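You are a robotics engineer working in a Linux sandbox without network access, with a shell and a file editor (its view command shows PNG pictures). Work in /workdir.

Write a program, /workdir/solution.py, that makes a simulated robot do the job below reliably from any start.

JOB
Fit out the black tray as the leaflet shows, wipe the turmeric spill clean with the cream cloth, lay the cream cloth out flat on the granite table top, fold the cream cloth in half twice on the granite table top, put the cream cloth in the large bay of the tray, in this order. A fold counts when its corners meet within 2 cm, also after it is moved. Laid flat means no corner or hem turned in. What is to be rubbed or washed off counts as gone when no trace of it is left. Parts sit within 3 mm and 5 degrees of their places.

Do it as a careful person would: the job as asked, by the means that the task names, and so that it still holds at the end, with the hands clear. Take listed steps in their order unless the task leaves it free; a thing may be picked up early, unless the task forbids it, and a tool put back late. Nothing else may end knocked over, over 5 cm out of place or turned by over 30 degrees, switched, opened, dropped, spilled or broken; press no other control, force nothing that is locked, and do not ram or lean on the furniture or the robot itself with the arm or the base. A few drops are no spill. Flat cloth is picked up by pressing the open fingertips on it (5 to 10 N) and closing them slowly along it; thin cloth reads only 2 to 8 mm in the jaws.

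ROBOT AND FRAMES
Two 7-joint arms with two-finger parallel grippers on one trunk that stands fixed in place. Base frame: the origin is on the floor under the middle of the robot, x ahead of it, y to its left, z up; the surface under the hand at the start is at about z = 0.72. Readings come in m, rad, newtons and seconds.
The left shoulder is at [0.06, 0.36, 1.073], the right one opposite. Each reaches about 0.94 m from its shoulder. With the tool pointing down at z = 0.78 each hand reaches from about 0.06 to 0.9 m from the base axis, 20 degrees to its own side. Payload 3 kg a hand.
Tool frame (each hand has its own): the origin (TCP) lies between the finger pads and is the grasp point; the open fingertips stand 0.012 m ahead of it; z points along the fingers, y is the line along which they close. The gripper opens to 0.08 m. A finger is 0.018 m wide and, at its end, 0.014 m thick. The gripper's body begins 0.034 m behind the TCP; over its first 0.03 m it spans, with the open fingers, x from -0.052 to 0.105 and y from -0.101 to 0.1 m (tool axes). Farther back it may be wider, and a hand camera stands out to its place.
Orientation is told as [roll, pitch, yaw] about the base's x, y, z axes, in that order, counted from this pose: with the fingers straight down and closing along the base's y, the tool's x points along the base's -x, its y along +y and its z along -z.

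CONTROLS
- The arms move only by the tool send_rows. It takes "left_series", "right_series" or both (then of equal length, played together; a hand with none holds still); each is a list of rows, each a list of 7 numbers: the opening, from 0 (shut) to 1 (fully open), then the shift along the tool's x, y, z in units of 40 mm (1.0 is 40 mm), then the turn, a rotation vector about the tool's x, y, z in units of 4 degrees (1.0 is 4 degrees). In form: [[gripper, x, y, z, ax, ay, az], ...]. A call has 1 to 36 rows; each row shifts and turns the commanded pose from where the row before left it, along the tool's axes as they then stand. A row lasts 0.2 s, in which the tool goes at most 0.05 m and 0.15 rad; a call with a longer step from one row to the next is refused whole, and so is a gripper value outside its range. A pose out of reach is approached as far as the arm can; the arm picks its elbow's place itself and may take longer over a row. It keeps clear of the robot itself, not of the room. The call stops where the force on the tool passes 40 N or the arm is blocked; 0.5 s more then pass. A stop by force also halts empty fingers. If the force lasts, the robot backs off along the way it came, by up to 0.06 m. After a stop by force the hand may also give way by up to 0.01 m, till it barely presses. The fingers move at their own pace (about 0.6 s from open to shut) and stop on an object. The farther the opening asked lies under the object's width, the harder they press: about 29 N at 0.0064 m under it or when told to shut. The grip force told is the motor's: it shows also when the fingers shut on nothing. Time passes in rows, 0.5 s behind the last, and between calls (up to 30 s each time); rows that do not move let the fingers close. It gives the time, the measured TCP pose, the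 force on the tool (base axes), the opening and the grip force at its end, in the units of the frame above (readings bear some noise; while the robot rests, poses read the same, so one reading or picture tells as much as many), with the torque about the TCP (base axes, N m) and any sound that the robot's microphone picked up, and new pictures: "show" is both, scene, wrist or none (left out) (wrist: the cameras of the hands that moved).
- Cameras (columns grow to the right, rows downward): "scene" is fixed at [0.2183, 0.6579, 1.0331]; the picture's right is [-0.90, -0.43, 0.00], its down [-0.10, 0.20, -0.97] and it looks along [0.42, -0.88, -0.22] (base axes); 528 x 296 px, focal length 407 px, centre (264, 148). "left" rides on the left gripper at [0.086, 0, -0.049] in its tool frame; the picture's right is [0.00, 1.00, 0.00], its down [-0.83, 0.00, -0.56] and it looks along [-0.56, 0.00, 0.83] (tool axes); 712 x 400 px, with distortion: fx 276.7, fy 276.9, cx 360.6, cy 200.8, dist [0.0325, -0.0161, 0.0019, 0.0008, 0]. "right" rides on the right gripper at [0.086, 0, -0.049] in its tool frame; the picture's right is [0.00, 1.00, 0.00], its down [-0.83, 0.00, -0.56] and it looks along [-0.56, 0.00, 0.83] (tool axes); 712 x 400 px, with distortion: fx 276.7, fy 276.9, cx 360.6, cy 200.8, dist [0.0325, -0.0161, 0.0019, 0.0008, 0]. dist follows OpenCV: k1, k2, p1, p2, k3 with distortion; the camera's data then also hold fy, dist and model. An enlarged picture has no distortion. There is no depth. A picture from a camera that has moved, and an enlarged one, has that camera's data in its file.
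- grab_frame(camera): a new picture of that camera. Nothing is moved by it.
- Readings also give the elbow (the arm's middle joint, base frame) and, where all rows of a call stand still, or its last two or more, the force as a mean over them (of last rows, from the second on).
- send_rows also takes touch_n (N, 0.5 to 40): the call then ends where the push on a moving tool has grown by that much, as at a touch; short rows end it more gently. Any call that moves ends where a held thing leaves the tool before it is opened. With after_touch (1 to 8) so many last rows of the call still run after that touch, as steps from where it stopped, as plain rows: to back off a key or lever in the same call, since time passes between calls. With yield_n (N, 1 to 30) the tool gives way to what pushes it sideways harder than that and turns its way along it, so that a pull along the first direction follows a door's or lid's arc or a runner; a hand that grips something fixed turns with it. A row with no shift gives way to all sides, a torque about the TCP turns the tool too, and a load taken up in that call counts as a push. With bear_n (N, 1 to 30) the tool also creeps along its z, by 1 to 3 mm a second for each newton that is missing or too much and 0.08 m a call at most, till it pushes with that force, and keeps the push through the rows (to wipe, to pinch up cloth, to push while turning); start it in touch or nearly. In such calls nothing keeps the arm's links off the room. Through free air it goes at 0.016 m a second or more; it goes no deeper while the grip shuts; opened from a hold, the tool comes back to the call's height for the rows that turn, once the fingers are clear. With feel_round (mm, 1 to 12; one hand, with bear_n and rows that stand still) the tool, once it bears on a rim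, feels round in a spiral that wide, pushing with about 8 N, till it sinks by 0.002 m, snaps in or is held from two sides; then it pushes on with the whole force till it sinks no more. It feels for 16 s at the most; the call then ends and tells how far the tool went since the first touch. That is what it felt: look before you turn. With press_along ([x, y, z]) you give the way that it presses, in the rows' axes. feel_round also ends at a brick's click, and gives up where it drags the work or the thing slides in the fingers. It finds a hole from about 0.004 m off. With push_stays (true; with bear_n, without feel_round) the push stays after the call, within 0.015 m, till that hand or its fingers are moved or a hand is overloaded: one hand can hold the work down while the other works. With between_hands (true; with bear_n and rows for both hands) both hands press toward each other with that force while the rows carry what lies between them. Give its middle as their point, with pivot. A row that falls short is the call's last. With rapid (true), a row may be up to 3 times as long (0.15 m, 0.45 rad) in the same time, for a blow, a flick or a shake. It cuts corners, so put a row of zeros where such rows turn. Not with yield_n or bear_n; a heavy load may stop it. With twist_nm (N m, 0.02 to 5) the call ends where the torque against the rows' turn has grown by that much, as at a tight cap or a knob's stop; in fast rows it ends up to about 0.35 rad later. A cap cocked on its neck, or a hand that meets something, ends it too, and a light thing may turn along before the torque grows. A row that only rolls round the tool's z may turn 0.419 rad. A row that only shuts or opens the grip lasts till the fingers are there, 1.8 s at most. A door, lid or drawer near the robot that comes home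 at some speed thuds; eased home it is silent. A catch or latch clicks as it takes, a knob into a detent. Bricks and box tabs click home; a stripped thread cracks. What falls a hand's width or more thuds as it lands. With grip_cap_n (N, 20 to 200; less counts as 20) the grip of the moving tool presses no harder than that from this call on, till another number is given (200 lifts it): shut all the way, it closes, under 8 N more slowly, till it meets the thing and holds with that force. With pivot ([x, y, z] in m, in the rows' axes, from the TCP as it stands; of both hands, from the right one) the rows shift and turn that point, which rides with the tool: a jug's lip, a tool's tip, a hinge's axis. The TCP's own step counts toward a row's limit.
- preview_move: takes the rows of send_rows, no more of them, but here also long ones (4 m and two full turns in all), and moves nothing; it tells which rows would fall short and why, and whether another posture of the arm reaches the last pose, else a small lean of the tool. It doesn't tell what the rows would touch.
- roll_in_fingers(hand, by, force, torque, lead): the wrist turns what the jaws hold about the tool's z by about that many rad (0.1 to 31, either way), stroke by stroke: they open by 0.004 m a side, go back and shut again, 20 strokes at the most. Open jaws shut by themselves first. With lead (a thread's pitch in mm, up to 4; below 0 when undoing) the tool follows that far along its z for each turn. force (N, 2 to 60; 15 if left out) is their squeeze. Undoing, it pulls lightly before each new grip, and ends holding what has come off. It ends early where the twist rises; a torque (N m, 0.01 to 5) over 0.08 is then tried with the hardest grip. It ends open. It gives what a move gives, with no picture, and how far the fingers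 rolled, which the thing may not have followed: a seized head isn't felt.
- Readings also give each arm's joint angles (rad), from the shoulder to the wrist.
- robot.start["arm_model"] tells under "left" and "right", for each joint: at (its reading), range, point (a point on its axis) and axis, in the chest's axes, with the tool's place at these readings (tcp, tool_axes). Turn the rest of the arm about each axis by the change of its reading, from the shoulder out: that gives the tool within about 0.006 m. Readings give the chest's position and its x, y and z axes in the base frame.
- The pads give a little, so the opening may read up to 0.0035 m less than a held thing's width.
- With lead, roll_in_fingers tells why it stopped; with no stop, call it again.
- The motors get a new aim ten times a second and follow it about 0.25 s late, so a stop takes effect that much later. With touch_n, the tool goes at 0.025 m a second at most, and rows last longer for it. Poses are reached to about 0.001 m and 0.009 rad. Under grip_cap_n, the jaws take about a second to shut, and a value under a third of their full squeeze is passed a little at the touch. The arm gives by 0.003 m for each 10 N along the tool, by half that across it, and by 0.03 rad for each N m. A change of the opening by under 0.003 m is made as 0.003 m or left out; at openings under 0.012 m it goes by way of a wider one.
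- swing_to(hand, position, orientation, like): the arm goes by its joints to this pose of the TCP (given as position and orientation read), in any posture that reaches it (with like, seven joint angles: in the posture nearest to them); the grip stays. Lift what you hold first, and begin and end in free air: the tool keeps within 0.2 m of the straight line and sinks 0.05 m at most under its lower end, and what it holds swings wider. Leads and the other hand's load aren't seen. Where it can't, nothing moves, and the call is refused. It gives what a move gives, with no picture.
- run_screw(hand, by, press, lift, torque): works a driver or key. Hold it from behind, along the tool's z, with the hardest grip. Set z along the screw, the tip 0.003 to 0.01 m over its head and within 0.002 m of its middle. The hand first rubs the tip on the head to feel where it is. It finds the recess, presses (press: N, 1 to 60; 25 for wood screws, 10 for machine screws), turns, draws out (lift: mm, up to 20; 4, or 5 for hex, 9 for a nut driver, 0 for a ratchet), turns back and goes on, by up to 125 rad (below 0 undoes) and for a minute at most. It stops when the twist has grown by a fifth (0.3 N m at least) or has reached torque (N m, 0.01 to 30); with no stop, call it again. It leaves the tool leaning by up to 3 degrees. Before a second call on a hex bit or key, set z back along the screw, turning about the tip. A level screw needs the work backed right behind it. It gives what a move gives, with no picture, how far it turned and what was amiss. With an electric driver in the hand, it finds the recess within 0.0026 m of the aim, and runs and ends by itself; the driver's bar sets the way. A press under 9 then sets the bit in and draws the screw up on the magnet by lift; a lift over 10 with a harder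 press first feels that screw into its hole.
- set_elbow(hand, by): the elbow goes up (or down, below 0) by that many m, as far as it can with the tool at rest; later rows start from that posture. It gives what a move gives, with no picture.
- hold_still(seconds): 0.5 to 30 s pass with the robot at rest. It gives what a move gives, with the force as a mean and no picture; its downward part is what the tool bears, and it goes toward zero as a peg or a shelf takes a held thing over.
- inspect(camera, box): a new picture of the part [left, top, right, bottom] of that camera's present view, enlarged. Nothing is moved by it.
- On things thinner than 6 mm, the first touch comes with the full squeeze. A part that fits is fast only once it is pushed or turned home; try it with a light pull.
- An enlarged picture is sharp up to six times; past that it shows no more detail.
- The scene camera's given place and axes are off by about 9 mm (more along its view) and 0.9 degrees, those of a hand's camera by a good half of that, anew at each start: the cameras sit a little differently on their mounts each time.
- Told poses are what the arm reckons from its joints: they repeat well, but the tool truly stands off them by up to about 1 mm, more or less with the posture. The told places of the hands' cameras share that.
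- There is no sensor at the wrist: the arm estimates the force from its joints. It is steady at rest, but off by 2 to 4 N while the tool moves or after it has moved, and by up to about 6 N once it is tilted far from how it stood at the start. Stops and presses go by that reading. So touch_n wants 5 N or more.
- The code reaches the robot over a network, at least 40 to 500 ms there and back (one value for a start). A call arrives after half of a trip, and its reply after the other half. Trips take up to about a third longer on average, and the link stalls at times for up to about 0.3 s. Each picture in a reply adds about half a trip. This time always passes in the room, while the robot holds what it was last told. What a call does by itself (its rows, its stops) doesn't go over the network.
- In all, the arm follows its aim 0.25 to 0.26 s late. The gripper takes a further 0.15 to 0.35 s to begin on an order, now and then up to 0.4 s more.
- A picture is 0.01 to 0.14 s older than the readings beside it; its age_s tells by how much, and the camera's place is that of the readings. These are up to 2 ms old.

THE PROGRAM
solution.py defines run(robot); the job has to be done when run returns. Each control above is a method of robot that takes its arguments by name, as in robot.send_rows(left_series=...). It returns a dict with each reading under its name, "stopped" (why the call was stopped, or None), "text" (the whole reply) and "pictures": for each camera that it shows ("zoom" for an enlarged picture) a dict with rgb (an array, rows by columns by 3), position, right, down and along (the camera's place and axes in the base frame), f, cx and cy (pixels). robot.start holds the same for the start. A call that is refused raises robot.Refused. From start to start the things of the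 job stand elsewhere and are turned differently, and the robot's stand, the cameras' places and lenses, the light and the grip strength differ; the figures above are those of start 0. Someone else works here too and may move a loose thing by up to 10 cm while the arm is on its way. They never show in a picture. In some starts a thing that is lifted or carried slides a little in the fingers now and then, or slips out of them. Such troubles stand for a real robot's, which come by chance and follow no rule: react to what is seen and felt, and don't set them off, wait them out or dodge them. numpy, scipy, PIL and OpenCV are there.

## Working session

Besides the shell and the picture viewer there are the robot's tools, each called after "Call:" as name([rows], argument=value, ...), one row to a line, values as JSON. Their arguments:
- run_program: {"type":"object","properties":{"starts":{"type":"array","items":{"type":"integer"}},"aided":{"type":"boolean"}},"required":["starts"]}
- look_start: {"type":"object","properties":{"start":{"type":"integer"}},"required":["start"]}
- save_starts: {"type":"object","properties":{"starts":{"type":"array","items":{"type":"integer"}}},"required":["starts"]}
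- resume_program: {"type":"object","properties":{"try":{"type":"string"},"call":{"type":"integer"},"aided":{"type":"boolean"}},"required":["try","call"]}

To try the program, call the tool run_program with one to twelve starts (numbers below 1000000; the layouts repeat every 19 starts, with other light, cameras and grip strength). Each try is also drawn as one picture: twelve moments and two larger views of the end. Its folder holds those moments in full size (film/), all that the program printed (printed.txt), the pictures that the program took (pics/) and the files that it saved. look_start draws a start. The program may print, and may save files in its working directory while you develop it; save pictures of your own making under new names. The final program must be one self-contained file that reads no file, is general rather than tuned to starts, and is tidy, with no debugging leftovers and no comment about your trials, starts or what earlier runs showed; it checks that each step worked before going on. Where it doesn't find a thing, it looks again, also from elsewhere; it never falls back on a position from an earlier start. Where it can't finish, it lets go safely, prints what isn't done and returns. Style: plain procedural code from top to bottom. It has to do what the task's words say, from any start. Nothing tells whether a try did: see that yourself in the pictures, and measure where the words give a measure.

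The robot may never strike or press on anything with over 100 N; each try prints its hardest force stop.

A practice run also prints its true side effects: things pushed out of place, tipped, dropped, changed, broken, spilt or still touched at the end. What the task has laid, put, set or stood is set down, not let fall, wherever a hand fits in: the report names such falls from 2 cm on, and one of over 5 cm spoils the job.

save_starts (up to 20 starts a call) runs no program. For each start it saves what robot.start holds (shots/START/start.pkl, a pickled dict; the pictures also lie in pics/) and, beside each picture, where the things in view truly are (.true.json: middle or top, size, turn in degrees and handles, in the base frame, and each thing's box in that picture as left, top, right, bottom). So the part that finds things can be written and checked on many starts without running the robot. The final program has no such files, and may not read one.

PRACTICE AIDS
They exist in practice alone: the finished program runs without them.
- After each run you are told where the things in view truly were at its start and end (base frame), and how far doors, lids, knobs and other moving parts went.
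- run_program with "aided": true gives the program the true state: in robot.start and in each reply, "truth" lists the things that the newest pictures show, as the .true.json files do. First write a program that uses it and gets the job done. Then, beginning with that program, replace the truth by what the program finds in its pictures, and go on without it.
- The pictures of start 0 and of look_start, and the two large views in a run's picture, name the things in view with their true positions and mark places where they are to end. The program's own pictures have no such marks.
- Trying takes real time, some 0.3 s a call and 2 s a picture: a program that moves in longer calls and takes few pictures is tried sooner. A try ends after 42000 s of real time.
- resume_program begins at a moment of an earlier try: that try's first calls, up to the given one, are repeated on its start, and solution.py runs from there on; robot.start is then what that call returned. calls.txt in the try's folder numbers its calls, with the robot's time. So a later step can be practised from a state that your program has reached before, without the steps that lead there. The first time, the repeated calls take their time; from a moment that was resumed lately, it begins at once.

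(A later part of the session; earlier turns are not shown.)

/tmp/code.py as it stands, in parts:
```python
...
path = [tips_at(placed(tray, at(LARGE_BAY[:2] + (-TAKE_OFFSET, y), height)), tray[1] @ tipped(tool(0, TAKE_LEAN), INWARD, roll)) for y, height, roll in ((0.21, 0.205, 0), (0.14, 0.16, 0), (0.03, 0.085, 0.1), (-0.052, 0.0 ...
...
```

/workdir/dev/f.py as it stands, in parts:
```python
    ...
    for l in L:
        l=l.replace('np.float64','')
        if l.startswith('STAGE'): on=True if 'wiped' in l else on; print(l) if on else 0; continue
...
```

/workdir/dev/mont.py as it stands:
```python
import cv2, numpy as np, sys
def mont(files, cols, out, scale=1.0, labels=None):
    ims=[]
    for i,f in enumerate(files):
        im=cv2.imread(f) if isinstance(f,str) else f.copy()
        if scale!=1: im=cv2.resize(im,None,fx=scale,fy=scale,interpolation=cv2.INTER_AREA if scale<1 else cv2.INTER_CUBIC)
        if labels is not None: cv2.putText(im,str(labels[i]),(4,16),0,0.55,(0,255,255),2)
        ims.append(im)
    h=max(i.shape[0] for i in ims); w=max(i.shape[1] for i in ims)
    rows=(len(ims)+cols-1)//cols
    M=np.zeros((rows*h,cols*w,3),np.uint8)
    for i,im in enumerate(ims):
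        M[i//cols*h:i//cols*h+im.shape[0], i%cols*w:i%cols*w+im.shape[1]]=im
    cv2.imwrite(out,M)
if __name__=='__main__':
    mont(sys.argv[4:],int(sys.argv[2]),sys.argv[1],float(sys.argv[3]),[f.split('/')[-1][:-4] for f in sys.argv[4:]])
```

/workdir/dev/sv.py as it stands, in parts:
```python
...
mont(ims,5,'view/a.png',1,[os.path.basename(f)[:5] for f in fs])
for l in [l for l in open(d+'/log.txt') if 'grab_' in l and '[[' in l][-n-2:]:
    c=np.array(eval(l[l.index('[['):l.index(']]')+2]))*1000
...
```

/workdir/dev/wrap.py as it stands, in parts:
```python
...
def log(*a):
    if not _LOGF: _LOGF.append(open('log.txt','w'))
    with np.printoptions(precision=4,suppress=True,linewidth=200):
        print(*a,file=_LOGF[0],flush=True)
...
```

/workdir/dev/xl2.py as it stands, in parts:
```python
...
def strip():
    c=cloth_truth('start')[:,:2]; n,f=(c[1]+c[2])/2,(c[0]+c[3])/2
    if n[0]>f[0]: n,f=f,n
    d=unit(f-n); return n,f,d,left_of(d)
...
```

Call:
run_program(starts=[384,387,391,392,397,398,381,382,383,9,386,390], aided=true)

```text
start 384: the program ran to its end; ended at 506 s after 207 calls; force stops 0; side effects: none; picture: runs/074_start384/film.png
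truly, at the start (base frame, m): yellow rack middle [0.673, -0.198, 0.734], turned -48.0 degrees; white soap tub middle [0.771, -0.067, 0.742], turned 74.0 degrees; green scourer middle [0.572, -0.03, 0.73], turned 109.0 degrees; cream cloth middle [0.604, 0.243, 0.725], its own corners [[0.595, 0.276, 0.725], [0.472, 0.083, 0.724], [0.528, 0.234, 0.722], [0.74, 0.4, 0.721]], 56% lying open; turmeric spill middle [0.59, -0.1, 0.72], turned -90.0 degrees; granite table top top [0.65, -0.1, 0.72], turned -90.0 degrees; large bay of the tray top [0.603, -0.435, 0.724], turned -90.0 degrees; black tray middle [0.645, -0.435, 0.733], turned -90.0 degrees
truly, at the end (base frame, m): yellow rack middle [0.763, -0.399, 0.738], turned -90.0 degrees; white soap tub middle [0.762, -0.499, 0.746], turned 90.0 degrees; green scourer middle [0.761, -0.398, 0.762], turned 90.0 degrees; cream cloth middle [0.609, -0.436, 0.732], its own corners [[0.652, -0.334, 0.736], [0.663, -0.344, 0.73], [0.644, -0.342, 0.725], [0.649, -0.344, 0.728]], 27% lying open; granite table top top [0.65, -0.1, 0.72], turned -90.0 degrees; large bay of the tray top [0.605, -0.435, 0.724], turned -90.0 degrees; black tray middle [0.647, -0.435, 0.733], turned -90.0 degrees

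start 387: the program ran to its end; ended at 413 s after 198 calls; force stops 0; side effects: none; picture: runs/074_start387/film.png
truly, at the start (base frame, m): yellow rack middle [0.624, -0.198, 0.734], turned 25.0 degrees; white soap tub middle [0.537, -0.059, 0.742], turned -44.0 degrees; green scourer middle [0.724, -0.085, 0.73], turned -25.0 degrees; cream cloth middle [0.584, 0.253, 0.725], its own corners [[0.577, 0.286, 0.725], [0.443, 0.102, 0.724], [0.507, 0.249, 0.722], [0.728, 0.404, 0.721]], 57% lying open; turmeric spill middle [0.59, -0.05, 0.72], turned -90.0 degrees; granite table top top [0.65, -0.05, 0.72], turned -90.0 degrees; large bay of the tray top [0.602, -0.385, 0.724], turned -90.0 degrees; black tray middle [0.645, -0.385, 0.733], turned -90.0 degrees
truly, at the end (base frame, m): yellow rack middle [0.762, -0.35, 0.738], turned 90.0 degrees; white soap tub middle [0.762, -0.451, 0.746], turned -25.0 degrees; green scourer middle [0.761, -0.349, 0.762], turned -90.0 degrees; cream cloth middle [0.612, -0.398, 0.732], its own corners [[0.651, -0.301, 0.727], [0.662, -0.307, 0.726], [0.647, -0.302, 0.725], [0.646, -0.305, 0.727]], 25% lying open; granite table top top [0.65, -0.05, 0.72], turned -90.0 degrees; large bay of the tray top [0.604, -0.385, 0.724], turned -90.0 degrees; black tray middle [0.647, -0.386, 0.733], turned -90.0 degrees

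start 391: the program ran to its end; ended at 440 s after 222 calls; force stops 0; side effects: none; picture: runs/074_start391/film.png
truly, at the start (base frame, m): yellow rack middle [0.655, -0.15, 0.734], turned -13.0 degrees; white soap tub middle [0.747, 0.047, 0.742], turned -155.0 degrees; green scourer middle [0.648, 0.036, 0.73], turned 119.0 degrees; cream cloth middle [0.581, 0.282, 0.725], its own corners [[0.576, 0.316, 0.725], [0.432, 0.141, 0.724], [0.504, 0.284, 0.722], [0.736, 0.422, 0.721]], 56% lying open; turmeric spill middle [0.59, 0.0, 0.72], turned -90.0 degrees; granite table top top [0.65, 0.0, 0.72], turned -90.0 degrees; large bay of the tray top [0.602, -0.335, 0.724], turned -90.0 degrees; black tray middle [0.645, -0.335, 0.733], turned -90.0 degrees
truly, at the end (base frame, m): yellow rack middle [0.761, -0.298, 0.738], turned 90.0 degrees; white soap tub middle [0.761, -0.4, 0.746], turned -115.0 degrees; green scourer middle [0.761, -0.297, 0.762], turned 90.0 degrees; cream cloth middle [0.606, -0.331, 0.735], its own corners [[0.634, -0.232, 0.749], [0.681, -0.252, 0.725], [0.656, -0.247, 0.727], [0.657, -0.238, 0.729]], 27% lying open; granite table top top [0.65, 0.0, 0.72], turned -90.0 degrees; large bay of the tray top [0.602, -0.335, 0.724], turned -90.0 degrees; black tray middle [0.645, -0.335, 0.733], turned -90.0 degrees

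start 392: the program ran to its end; ended at 529 s after 239 calls; force stops 0; side effects: none; picture: runs/074_start392/film.png
truly, at the start (base frame, m): yellow rack middle [0.523, 0.012, 0.734], turned 83.0 degrees; white soap tub middle [0.745, 0.041, 0.742], turned -77.0 degrees; green scourer middle [0.618, -0.127, 0.73], turned 161.0 degrees; cream cloth middle [0.638, 0.311, 0.725], its own corners [[0.637, 0.345, 0.725], [0.47, 0.191, 0.724], [0.562, 0.322, 0.722], [0.81, 0.428, 0.721]], 57% lying open; turmeric spill middle [0.59, -0.05, 0.72], turned -90.0 degrees; granite table top top [0.65, -0.05, 0.72], turned -90.0 degrees; large bay of the tray top [0.602, -0.385, 0.724], turned -90.0 degrees; black tray middle [0.645, -0.385, 0.733], turned -90.0 degrees
truly, at the end (base frame, m): yellow rack middle [0.763, -0.349, 0.738], turned 88.0 degrees; white soap tub middle [0.76, -0.45, 0.746], turned -42.0 degrees; green scourer middle [0.762, -0.348, 0.762], turned -90.0 degrees; cream cloth middle [0.612, -0.378, 0.729], its own corners [[0.681, -0.287, 0.725], [0.693, -0.292, 0.725], [0.678, -0.295, 0.725], [0.666, -0.296, 0.726]], 29% lying open; granite table top top [0.65, -0.05, 0.72], turned -90.0 degrees; large bay of the tray top [0.604, -0.38, 0.724], turned -92.0 degrees; black tray middle [0.647, -0.382, 0.733], turned -92.0 degrees

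start 397: the program ran to its end; ended at 507 s after 198 calls; force stops 0; side effects: none; picture: runs/074_start397/film.png
truly, at the start (base frame, m): yellow rack middle [0.64, -0.149, 0.734], turned -113.0 degrees; white soap tub middle [0.628, 0.026, 0.742], turned -90.0 degrees; green scourer middle [0.712, 0.002, 0.73], turned 104.0 degrees; cream cloth middle [0.606, 0.27, 0.725], its own corners [[0.609, 0.304, 0.725], [0.431, 0.162, 0.724], [0.531, 0.287, 0.722], [0.786, 0.376, 0.721]], 56% lying open; turmeric spill middle [0.59, -0.05, 0.72], turned -90.0 degrees; granite table top top [0.65, -0.05, 0.72], turned -90.0 degrees; large bay of the tray top [0.603, -0.385, 0.724], turned -90.0 degrees; black tray middle [0.645, -0.385, 0.733], turned -90.0 degrees; leaflet middle [0.895, -0.011, 0.853], turned -90.0 degrees
truly, at the end (base frame, m): yellow rack middle [0.761, -0.35, 0.738], turned -91.0 degrees; white soap tub middle [0.76, -0.451, 0.746], turned -76.0 degrees; green scourer middle [0.762, -0.347, 0.762], turned 90.0 degrees; cream cloth middle [0.601, -0.395, 0.73], its own corners [[0.679, -0.321, 0.725], [0.688, -0.334, 0.725], [0.652, -0.304, 0.725], [0.662, -0.302, 0.729]], 29% lying open; granite table top top [0.65, -0.05, 0.72], turned -90.0 degrees; large bay of the tray top [0.603, -0.385, 0.724], turned -91.0 degrees; black tray middle [0.645, -0.386, 0.733], turned -91.0 degrees

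start 398: the program ran to its end; ended at 525 s after 266 calls; force stops 0; side effects: none; picture: runs/074_start398/film.png
truly, at the start (base frame, m): yellow rack middle [0.69, -0.14, 0.734], turned -123.0 degrees; white soap tub middle [0.747, 0.043, 0.742], turned -96.0 degrees; green scourer middle [0.813, -0.139, 0.73], turned -1.0 degrees; cream cloth middle [0.659, 0.281, 0.725], its own corners [[0.667, 0.314, 0.725], [0.468, 0.203, 0.724], [0.588, 0.31, 0.722], [0.854, 0.356, 0.721]], 57% lying open; turmeric spill middle [0.64, -0.05, 0.72], turned -90.0 degrees; granite table top top [0.7, -0.05, 0.72], turned -90.0 degrees; large bay of the tray top [0.652, -0.385, 0.724], turned -90.0 degrees; black tray middle [0.695, -0.385, 0.733], turned -90.0 degrees
truly, at the end (base frame, m): yellow rack middle [0.81, -0.349, 0.738], turned -90.0 degrees; white soap tub middle [0.809, -0.449, 0.746], turned -23.0 degrees; green scourer middle [0.811, -0.348, 0.762], turned 90.0 degrees; cream cloth middle [0.657, -0.383, 0.736], its own corners [[0.696, -0.284, 0.742], [0.734, -0.294, 0.725], [0.67, -0.288, 0.725], [0.68, -0.291, 0.728]], 28% lying open; granite table top top [0.7, -0.05, 0.72], turned -90.0 degrees; large bay of the tray top [0.652, -0.385, 0.724], turned -90.0 degrees; black tray middle [0.694, -0.385, 0.733], turned -90.0 degrees

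start 381: the program ran to its end; ended at 513 s after 219 calls; force stops 0; side effects: none; picture: runs/074_start381/film.png
truly, at the start (base frame, m): yellow rack middle [0.654, -0.241, 0.734], turned 118.0 degrees; white soap tub middle [0.707, 0.032, 0.742], turned -92.0 degrees; green scourer middle [0.743, -0.107, 0.73], turned -44.0 degrees; cream cloth middle [0.601, 0.231, 0.725], its own corners [[0.607, 0.264, 0.725], [0.416, 0.141, 0.724], [0.528, 0.255, 0.722], [0.79, 0.32, 0.721]], 57% lying open; turmeric spill middle [0.59, -0.1, 0.72], turned -90.0 degrees; granite table top top [0.65, -0.1, 0.72], turned -90.0 degrees; large bay of the tray top [0.602, -0.435, 0.724], turned -90.0 degrees; black tray middle [0.645, -0.435, 0.733], turned -90.0 degrees
truly, at the end (base frame, m): yellow rack middle [0.762, -0.398, 0.738], turned 90.0 degrees; white soap tub middle [0.761, -0.5, 0.746], turned -81.0 degrees; green scourer middle [0.761, -0.398, 0.762], turned -90.0 degrees; cream cloth middle [0.609, -0.44, 0.729], its own corners [[0.664, -0.346, 0.725], [0.664, -0.351, 0.728], [0.659, -0.34, 0.725], [0.642, -0.336, 0.728]], 28% lying open; granite table top top [0.65, -0.1, 0.72], turned -90.0 degrees; large bay of the tray top [0.604, -0.434, 0.724], turned -90.0 degrees; black tray middle [0.647, -0.435, 0.733], turned -90.0 degrees

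start 382: the program ran to its end; ended at 569 s after 289 calls; force stops 0; side effects: none; picture: runs/074_start382/film.png
truly, at the start (base frame, m): yellow rack middle [0.761, 0.063, 0.734], turned 108.0 degrees; white soap tub middle [0.686, 0.175, 0.742], turned -104.0 degrees; green scourer middle [0.632, -0.002, 0.73], turned -79.0 degrees; cream cloth middle [0.642, 0.349, 0.725], its own corners [[0.645, 0.381, 0.724], [0.47, 0.236, 0.724], [0.566, 0.363, 0.722], [0.818, 0.461, 0.721]], 57% lying open; turmeric spill middle [0.59, 0.05, 0.72], turned -90.0 degrees; granite table top top [0.65, 0.05, 0.72], turned -90.0 degrees; large bay of the tray top [0.602, -0.285, 0.724], turned -90.0 degrees; black tray middle [0.645, -0.285, 0.733], turned -90.0 degrees; leaflet middle [0.955, 0.001, 0.853], turned -92.0 degrees
truly, at the end (base frame, m): yellow rack middle [0.768, -0.25, 0.738], turned -94.0 degrees; white soap tub middle [0.763, -0.351, 0.746], turned -67.0 degrees; green scourer middle [0.753, -0.249, 0.762], turned -92.0 degrees; cream cloth middle [0.611, -0.285, 0.731], its own corners [[0.64, -0.187, 0.729], [0.647, -0.202, 0.731], [0.654, -0.183, 0.725], [0.654, -0.181, 0.73]], 26% lying open; granite table top top [0.65, 0.05, 0.72], turned -90.0 degrees; large bay of the tray top [0.608, -0.279, 0.724], turned -93.0 degrees; black tray middle [0.65, -0.282, 0.733], turned -93.0 degrees

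start 383: the program ran to its end; ended at 547 s after 224 calls; force stops 0; side effects: none; picture: runs/074_start383/film.png
truly, at the start (base frame, m): yellow rack middle [0.659, -0.189, 0.734], turned -89.0 degrees; white soap tub middle [0.586, -0.081, 0.742], turned 144.0 degrees; green scourer middle [0.732, -0.041, 0.73], turned -5.0 degrees; cream cloth middle [0.632, 0.263, 0.725], its own corners [[0.646, 0.295, 0.725], [0.431, 0.216, 0.724], [0.567, 0.303, 0.722], [0.837, 0.307, 0.721]], 57% lying open; turmeric spill middle [0.64, -0.05, 0.72], turned -90.0 degrees; granite table top top [0.7, -0.05, 0.72], turned -90.0 degrees; large bay of the tray top [0.652, -0.385, 0.724], turned -90.0 degrees; black tray middle [0.695, -0.385, 0.733], turned -90.0 degrees
truly, at the end (base frame, m): yellow rack middle [0.812, -0.349, 0.738], turned -90.0 degrees; white soap tub middle [0.812, -0.45, 0.746], turned 160.0 degrees; green scourer middle [0.812, -0.349, 0.762], turned 89.0 degrees; cream cloth middle [0.663, -0.386, 0.731], its own corners [[0.736, -0.294, 0.725], [0.744, -0.303, 0.725], [0.717, -0.299, 0.725], [0.709, -0.3, 0.727]], 28% lying open; granite table top top [0.7, -0.05, 0.72], turned -90.0 degrees; large bay of the tray top [0.654, -0.385, 0.724], turned -90.0 degrees; black tray middle [0.697, -0.385, 0.733], turned -90.0 degrees

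start 9: the program ran to its end; ended at 547 s after 232 calls; force stops 0; side effects: none; picture: runs/074_start9/film.png
truly, at the start (base frame, m): yellow rack middle [0.764, -0.051, 0.734], turned -150.0 degrees; white soap tub middle [0.719, 0.069, 0.742], turned -18.0 degrees; green scourer middle [0.646, -0.054, 0.73], turned 107.0 degrees; cream cloth middle [0.594, 0.332, 0.725], its own corners [[0.589, 0.366, 0.725], [0.445, 0.19, 0.724], [0.517, 0.333, 0.722], [0.747, 0.475, 0.721]], 57% lying open; turmeric spill middle [0.59, 0.0, 0.72], turned -90.0 degrees; granite table top top [0.65, 0.0, 0.72], turned -90.0 degrees; large bay of the tray top [0.602, -0.335, 0.724], turned -90.0 degrees; black tray middle [0.645, -0.335, 0.733], turned -90.0 degrees
truly, at the end (base frame, m): yellow rack middle [0.761, -0.299, 0.738], turned -90.0 degrees; white soap tub middle [0.761, -0.399, 0.746], turned 42.0 degrees; green scourer middle [0.762, -0.298, 0.762], turned 90.0 degrees; cream cloth middle [0.609, -0.33, 0.731], its own corners [[0.664, -0.234, 0.734], [0.667, -0.24, 0.732], [0.637, -0.234, 0.742], [0.619, -0.234, 0.751]], 29% lying open; granite table top top [0.65, 0.0, 0.72], turned -90.0 degrees; large bay of the tray top [0.603, -0.335, 0.724], turned -90.0 degrees; black tray middle [0.646, -0.335, 0.733], turned -90.0 degrees

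start 386: the program ran to its end; ended at 489 s after 230 calls; force stops 0; side effects: none; picture: runs/074_start386/film.png
truly, at the start (base frame, m): yellow rack middle [0.657, -0.221, 0.734], turned 53.0 degrees; white soap tub middle [0.827, -0.237, 0.742], turned -45.0 degrees; green scourer middle [0.822, -0.022, 0.73], turned 19.0 degrees; cream cloth middle [0.68, 0.24, 0.725], its own corners [[0.683, 0.274, 0.725], [0.503, 0.134, 0.724], [0.606, 0.258, 0.722], [0.862, 0.343, 0.721]], 57% lying open; turmeric spill middle [0.64, -0.1, 0.72], turned -90.0 degrees; granite table top top [0.7, -0.1, 0.72], turned -90.0 degrees; large bay of the tray top [0.652, -0.435, 0.724], turned -90.0 degrees; black tray middle [0.695, -0.435, 0.733], turned -90.0 degrees
truly, at the end (base frame, m): yellow rack middle [0.811, -0.398, 0.738], turned 90.0 degrees; white soap tub middle [0.811, -0.499, 0.746], turned -15.0 degrees; green scourer middle [0.811, -0.398, 0.762], turned 90.0 degrees; cream cloth middle [0.655, -0.432, 0.737], its own corners [[0.7, -0.34, 0.734], [0.728, -0.347, 0.725], [0.661, -0.343, 0.725], [0.7, -0.339, 0.732]], 24% lying open; granite table top top [0.7, -0.1, 0.72], turned -90.0 degrees; large bay of the tray top [0.653, -0.434, 0.724], turned -90.0 degrees; black tray middle [0.695, -0.434, 0.733], turned -90.0 degrees

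start 390: the program ran to its end; ended at 503 s after 228 calls; force stops 0; side effects: none; picture: runs/074_start390/film.png
truly, at the start (base frame, m): yellow rack middle [0.644, -0.092, 0.734], turned 133.0 degrees; white soap tub middle [0.616, 0.062, 0.742], turned -44.0 degrees; green scourer middle [0.769, 0.146, 0.73], turned 97.0 degrees; cream cloth middle [0.653, 0.419, 0.725], its own corners [[0.667, 0.45, 0.725], [0.451, 0.378, 0.724], [0.588, 0.46, 0.722], [0.858, 0.458, 0.721]], 57% lying open; turmeric spill middle [0.64, 0.05, 0.72], turned -90.0 degrees; granite table top top [0.7, 0.05, 0.72], turned -90.0 degrees; large bay of the tray top [0.652, -0.285, 0.724], turned -90.0 degrees; black tray middle [0.695, -0.285, 0.733], turned -90.0 degrees
truly, at the end (base frame, m): yellow rack middle [0.811, -0.247, 0.738], turned 90.0 degrees; white soap tub middle [0.81, -0.348, 0.746], turned -30.0 degrees; green scourer middle [0.811, -0.247, 0.762], turned -90.0 degrees; cream cloth middle [0.661, -0.289, 0.728], its own corners [[0.729, -0.196, 0.726], [0.745, -0.205, 0.725], [0.721, -0.203, 0.725], [0.705, -0.201, 0.729]], 30% lying open; granite table top top [0.7, 0.05, 0.72], turned -90.0 degrees; large bay of the tray top [0.652, -0.284, 0.724], turned -90.0 degrees; black tray middle [0.695, -0.284, 0.733], turned -90.0 degrees
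```

```bash
cd /workdir; cat > dev/k.py <<'E'
# k.py RUNGLOB : corner offsets at each stage
import sys,re,glob,itertools,numpy as np
def cs(l): return np.array(eval(l[l.index('[['):l.index(']]')+2]))*1000
def gap(c): return round(max(np.linalg.norm(a-b) for a,b in itertools.combinations(c,2)))
def f(v): return ','.join('%d'%round(x) for x in v)
def rel(c,s=1):
    d=c-c[1]; d[:,:2]*=s; d[:,2]=c[:,2]-c[:,2].min(); return ' '.join(f(d[i]) for i in range(4))+' =%d'%gap(c)
for d in sorted(glob.glob('runs/'+sys.argv[1]+'*')):
    o=[d.split('start')[1]]; n=0
    for l in open(d+'/log.txt'):
        l=l.replace('np.float64','')
        if l.startswith('sheet'): n+=1
        if l.startswith('TRUTH flat'): o.append('flat(%d) %s'%(n,l.split()[-2]))
        if l.startswith('TRUTH fold1'):
            c=cs(l); o.append('f1 '+f(c[0]-c[1])+' '+f(c[3]-c[2]))
        if l.startswith('drawn'): o.append('dr %.0f'%(1000*float(l.split()[1])))
        if l.startswith('TRUTH fold2'): o.append('f2 '+rel(cs(l)))
        if l.startswith('swung'): o.append('sw %.0f'%(1000*float(l.split()[1])))
        if l.startswith('TRUTH stowed'): o.append('end '+rel(cs(l),-1))
        if 'Error' in l: o.append(l.strip()[:60])
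    print(' | '.join(o))
E
python3 dev/k.py 074; python3 dev/k.py 068 | grep end; cat > dev/ends.py <<'E'
import sys,glob,cv2,os; sys.path.insert(0,'dev')
from mont import mont
ims=[];L=[]
for k,crop in eval(sys.argv[2]):
  for d in sorted(glob.glob('runs/'+sys.argv[1]+'*')):
    fs=sorted(glob.glob(d+'/pics/*.png'),key=lambda f:int(os.path.basename(f).split('_')[0]))
    x0,y0,x1,y1=crop; W=int(sys.argv[3])
    ims.append(cv2.resize(cv2.imread(fs[k])[::-1,::-1][y0:y1,x0:x1],(W,W),interpolation=cv2.INTER_AREA)); L.append(d.split('start')[1])
mont(ims,6,'view/a.png',1,L)
E
python3 dev/ends.py 074 "[(-1,(250,100,470,320)),(-2,(160,0,560,400))]" 230
```

```text
381 | flat(6) 1.0 | f1 3,2,10 3,4,14 | dr 2 | f2 3,-8,3 0,0,4 2,-12,0 0,-9,1 =13 | sw 0 | end 0,-5,0 0,0,3 5,-11,0 22,-15,3 =27
382 | flat(7) 1.0 | f1 0,0,7 2,2,12 | dr 4 | f2 2,-7,3 0,0,4 -3,-12,0 -5,-10,2 =13 | sw -21 | end 7,-15,4 0,0,6 -7,-19,0 -7,-21,5 =22
383 | flat(6) 0.99 | f1 3,2,8 9,5,19 | dr 3 | f2 3,-7,3 0,0,8 -3,-7,0 -4,-1,3 =11 | sw -16 | end 8,-9,0 0,0,0 27,-4,0 35,-3,2 =35
384 | flat(5) 0.99 | f1 4,1,10 2,4,14 | dr 4 | f2 3,-7,2 0,0,3 -1,-9,0 -4,-5,1 =10 | sw -19 | end 11,-10,11 0,0,5 19,-2,0 14,0,3 =20
386 | flat(5) 1.0 | f1 1,1,9 2,4,15 | dr 2 | f2 5,-7,3 0,0,4 -3,-9,0 -6,-6,1 =11 | sw -8 | end 28,-7,9 0,0,0 67,-4,0 28,-8,7 =67
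387 | flat(5) 1.0 | f1 1,2,6 1,4,14 | dr 3 | f2 2,-6,2 0,0,4 -4,-5,0 -7,-1,2 =10 | sw -17 | end 11,-6,2 0,0,1 15,-5,0 16,-2,2 =16
390 | flat(5) 1.0 | f1 3,-1,7 4,7,15 | dr 5 | f2 4,-5,3 0,0,5 -2,-8,0 -3,0,3 =10 | sw -17 | end 16,-9,1 0,0,0 24,-2,0 40,-4,4 =40
391 | flat(5) 1.0 | f1 0,5,13 -7,8,18 | dr 0 | f2 -1,-8,2 0,0,10 4,-8,0 -12,0,2 =18 | sw -17 | end 47,-20,24 0,0,0 25,-5,2 24,-14,4 =56
392 | flat(5) 1.0 | f1 7,0,2 10,6,12 | dr 1 | f2 6,-4,3 0,0,4 -2,-4,0 5,2,2 =9 | sw -17 | end 12,-5,0 0,0,0 15,3,0 27,4,1 =27
397 | flat(5) 1.0 | f1 1,1,7 0,2,14 | dr 1 | f2 1,-5,3 0,0,5 -2,-10,0 -5,-8,1 =11 | sw -20 | end 9,-13,0 0,0,0 36,-30,0 26,-32,4 =47
398 | flat(7) 1.0 | f1 -9,-3,3 -6,24,15 | dr 1 | f2 2,-10,0 0,0,5 -7,-6,0 -14,17,12 =34 | sw -26 | end 38,-10,17 0,0,0 64,-6,0 54,-3,3 =64
9 | flat(5) 1.0 | f1 -2,0,7 17,0,21 | dr 2 | f2 -2,-7,3 0,0,5 -3,-13,0 -2,-10,2 =14 | sw -14 | end 3,-6,2 0,0,0 30,-6,10 48,-6,19 =52
1 | flat(7) 1.0 | f1 -11,6,10 10,-1,13 | f2 -12,3,1 0,0,0 -6,-16,1 -5,-15,0 =20 | end -2,-10,1 0,0,0 -25,-33,0 11,-27,0 =41
13 | flat(6) 1.0 | f1 -10,7,13 5,-1,13 | f2 -12,0,0 0,0,0 -14,3,3 -13,-1,1 =15 | end -1,-9,2 0,0,0 -7,-3,4 -4,-5,3 =9
15 | flat(6) 0.97 | f1 -1,4,6 4,0,11 | f2 -2,3,1 0,0,0 -1,10,9 1,4,3 =13 | end 0,-7,0 0,0,0 0,0,10 3,-4,2 =12
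5 | flat(12) 1.0 | f1 -7,-5,-14 -1,-1,-10 | f2 -3,-4,0 0,0,2 -5,1,2 -6,5,4 =10 | end -10,1,0 0,0,2 6,-1,3 2,2,4 =16
```

View /workdir/view/a.png

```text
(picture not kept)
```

```bash
cd /workdir; sed -n '151,161p;209,230p' dev/xl2.py | cut -c1-230; grep -n "stow" dev/y*.py dev/x1*.py | cut -c1-220 | head -20; sed -n 30,42p dev/x12.py | cut -c1-200; for r in $(ls runs | grep -E "^0[3-6][0-9]_" | grep -v "^06[6-9]"); do if grep -qE "TRUTH (stowed|end)" runs/$r/log.txt && grep -qE "stow|LIFT|bay" <(sed -n '/^def run/,$p' runs/$r/solution.py | tail -120 | grep -v "^def\|dump_state"); then echo -n "$r "; fi; done
```

```text
def stow(q,W,LIFT,ZP=0.736,bay=np.array([0.6025,-0.485])):
    "q: middle of the crease's outer edge, crease toward -y"
    h='right'; A=tool(0); p=q+[0,W/2-0.006]
    down(h,p,A,ZP,W); cloth_truth('down',h); n=int(W/0.008)
    for _ in range(3):
        w=opening(h); P=pose(h)[0]
        if play({h:[(P+[0,(w/2-0.003)*np.clip((i-0.5)/n,0,1),0],A,w*max(0,1-i/n)) for i in range(1,n+3)]}): break
    log('WIDTH',opening(h)); cloth_truth('held',h); p=pose(h)[0][:2]; g=np.array([bay[0],bay[1]-0.092+(p-q)[1]])
    follow({h:[(at(p-[0,0.015],ZP+LIFT),A),(at([bay[0],bay[1]+0.06],ZP+LIFT),A)]},0.08); cloth_truth('rim',h)
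    follow({h:[(at([bay[0],bay[1]-0.0],0.76),A),(at(g-[0,0.012],0.748),A),(at(g,0.744),A)]},0.06,settle=1); cloth_truth('in',h)
    set_jaws([h],0.05,rows=3); rise(h,0.8,0.08); state['grip'][h]=JAW; move(h,(0.57,-0.485,0.9),tool(0,0.3),settle=1); cloth_truth('stowed',h)
def stow(q,W,LIFT=0.04,OUT=0.005,F=6,roll=0,bay=np.array([0.6025,-0.485]),ZE=0.746):
    "q: middle of the crease's outer edge, crease toward -y"
    h='right'; A=tool(0); p=q+[0,W/2-OUT]; d=np.array([0,1.0])
    land({h:(p,tilted(A,d,-roll))},W,F,z=0.742); cloth_truth('down',h); close_anchored({h:d},F)
    cloth_truth('held',h); p=pose(h)[0][:2]; g=np.array([bay[0],bay[1]-0.086+(p-q)[1]]); ZP=0.739
    follow({h:[(at(p-[0,0.015],ZP+LIFT),A),(at([bay[0],bay[1]+0.06],ZP+LIFT),A)]},0.08); cloth_truth('rim',h)
    follow({h:[(at([bay[0],bay[1]-0.0],0.762),A),(at(g-[0,0.012],0.75),A),(at(g,ZE),A)]},0.06,settle=1); cloth_truth('in',h)
    set_jaws([h],0.07,rows=3); rise(h,0.8,0.08); state['grip'][h]=JAW; move(h,(0.57,-0.485,0.9),tool(0,0.3),settle=1); cloth_truth('stowed',h)
def stow2(p,W,yaw,F=10,LIFT=0.09,bay=np.array([0.6025,-0.485]),off=np.zeros(2),FO=6):
    h='right'; A=tool(yaw); pinch({h:(p+off,A)},W,F); cloth_truth('held',h)
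    follow({h:[(at(p+off,0.739+LIFT),A),(at(bay+off,0.739+LIFT),A)]},0.1); cloth_truth('rim',h)
    move(h,at(bay+off,0.745),speed=0.06,settle=1); play({h:[pose(h)]*5},bear_n=FO); cloth_truth('in')
    set_jaws([h],min(JAW,W+0.005),rows=6,bear_n=FO); rise(h,0.8,0.08); state['grip'][h]=JAW; move(h,(0.57,-0.485,0.87),tool(0,0.3),settle=1); cloth_truth('stowed',h)
def drag_in(inset,A,LIFT=0.04,bay=np.array([0.6025,-0.485]),ZE=0.742):
    h='right'; cloth_truth('held',h); p=pose(h)[0][:2]; g=np.array([bay[0],bay[1]-0.086+inset]); ZP=0.739
    follow({h:[(at(p-[0,0.015],ZP+LIFT),A),(at([bay[0],bay[1]+0.06],ZP+LIFT),A)]},0.08); cloth_truth('rim',h)
    follow({h:[(at([bay[0],bay[1]-0.0],0.765),A),(at(g-[0,0.014],0.765),A),(at(g,0.762),A),(at(g,ZE),A)]},0.06,settle=1); cloth_truth('in')
def end_look():
    h='right'; rise(h,0.8,0.08); state['grip'][h]=JAW; move(h,(0.57,-0.485,0.87),tool(0,0.3),settle=1); cloth_truth('stowed',h)
def stow3(q,W,IN,F=8):
    h='right'; A=tool(np.pi/2); pinch({h:(q+[0,IN],A)},W,F); drag_in(IN,A)
    set_jaws([h],0.07,rows=3); end_look()
dev/y10.py:9:    stow(np.array([0.6025,c[0,1]-0.135]),0.056,0.04,0.739)
dev/y16.py:8:    stow(np.array([0.6025,c[1,1]-0.168]),0.056,0.04,0.739)
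dev/x10.py:28:    move('right',(0.58,-0.485,0.92),tool(0,0.3),settle=1); cloth_truth('stowed','right')
dev/x12.py:40:    move(h,(0.52,0.08,0.92),tool(0,0.3),settle=1); cloth_truth('stowed',h)
        if pinch({h:(m,A)},0.07,10)<0.001: return
        follow({h:[(at(m,0.84),A),(at(m-[0.08,0.05],0.84),A)]},0.1,settle=2); cloth_truth('hung3',h); unpinch(h,0.07)
    elif k==1:
        m=f-0.04*e-0.04*d; g=heading(d+e); A=tool(g+np.pi/2)
        if pinch({h:(m,A)},0.05,10)<0.001: return
        cloth_truth('pinched3',h); drape(R,(0.58,0.13),g,0.15,'3',zend=0.755,lean=0)
    else:
        m=f-0.06*e-0.035*d; g=heading(d); A=tool(g+np.pi/2)
        if pinch({h:(m,A)},0.05,10)<0.001: return
        cloth_truth('pinched3',h); drape(R,(0.6,0.1),g,0.1,'3',zend=0.755,lean=0)
    move(h,(0.52,0.08,0.92),tool(0,0.3),settle=1); cloth_truth('stowed',h)
030_start209 038_start209 039_start209 040_start209 041_start209 042_start209 043_start209 044_start209 045_start209 046_start209 047_start209 048_start209 049_start209 050_start209 051_start209 055_start209 056_start209 057_start209 058_start209 059_start209 060_start209 061_start209 062_start209 063_start209 065_start209 
```

```bash
cd /workdir; python3 - <<'E'
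import glob,itertools,numpy as np
def cs(l): return np.array(eval(l[l.index('[['):l.index(']]')+2]))*1000
def gap(c): return round(max(np.linalg.norm(a-b) for a,b in itertools.combinations(c,2)))
for d in sorted(glob.glob('runs/0[2-6]*')):
    if d[5:8]>'065': continue
    try: L=[l for l in open(d+'/log.txt') if l.startswith('TRUTH')]
    except: continue
    if any(l.split()[1] in('stowed','hung') and gap(cs(l))<150 for l in L):
        print(d[5:],' '.join('%s:%d'%(l.split()[1],gap(cs(l))) for l in L[-7:]))
E
cat dev/y17.py dev/y18.py | cut -c1-220 | head -50
```

```text
038_start209 end:13 ready:10 down:10 held:14 rim:17 in:17 stowed:17
055_start209 start:8 ready:8 down:8 held:7 rim:7 in:7 stowed:7
056_start209 ready:8 down:8 held:9 rim:33 in:37 stowed:37
057_start209 ready:8 held:26 rim:90 in:72 stowed:46
058_start209 ready:8 held:22 rim:57 in:52 stowed:52
059_start209 ready:8 held:17 rim:46 in:49 stowed:48
060_start209 ready:8 down:8 held:15 rim:25 in:29 stowed:28
061_start209 start:8 under:8 clamped:9 hung:31 laid:15 end:16
062_start209 clamped:9 hung:69 offered:66 around:88 taken:112 in:112 stowed:112
063_start209 clamped:9 hung:28 offered:30 around:29 taken:40 in:20 stowed:19
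065_start209 clamped:8 hung:31 offered:31 around:31 taken:31 in:11 stowed:11
def run(robot):
    variant(robot); c=cloth_truth('ready')[:,:2]
    F_(np.array([0.6025,c[1,1]-0.172]),**K)
def run(robot):
    variant(robot); Y=0.53; c=cloth_truth('start')[:,:2]
    down('right',np.array([0.66,-0.287]),tool(0),0.737,0.04); move('right',(0.43,-0.287,0.737),speed=0.1); rise('right',0.82); move('right',(0.5,-0.15,0.9),tool(np.pi/2,-0.6))
    lift_stack(c[1]+[0.066,0.083],Y,LL,OFF); both('hung'); hand_over(LL,LR,GAP); lay_in(LR,GAP-OFF)
```

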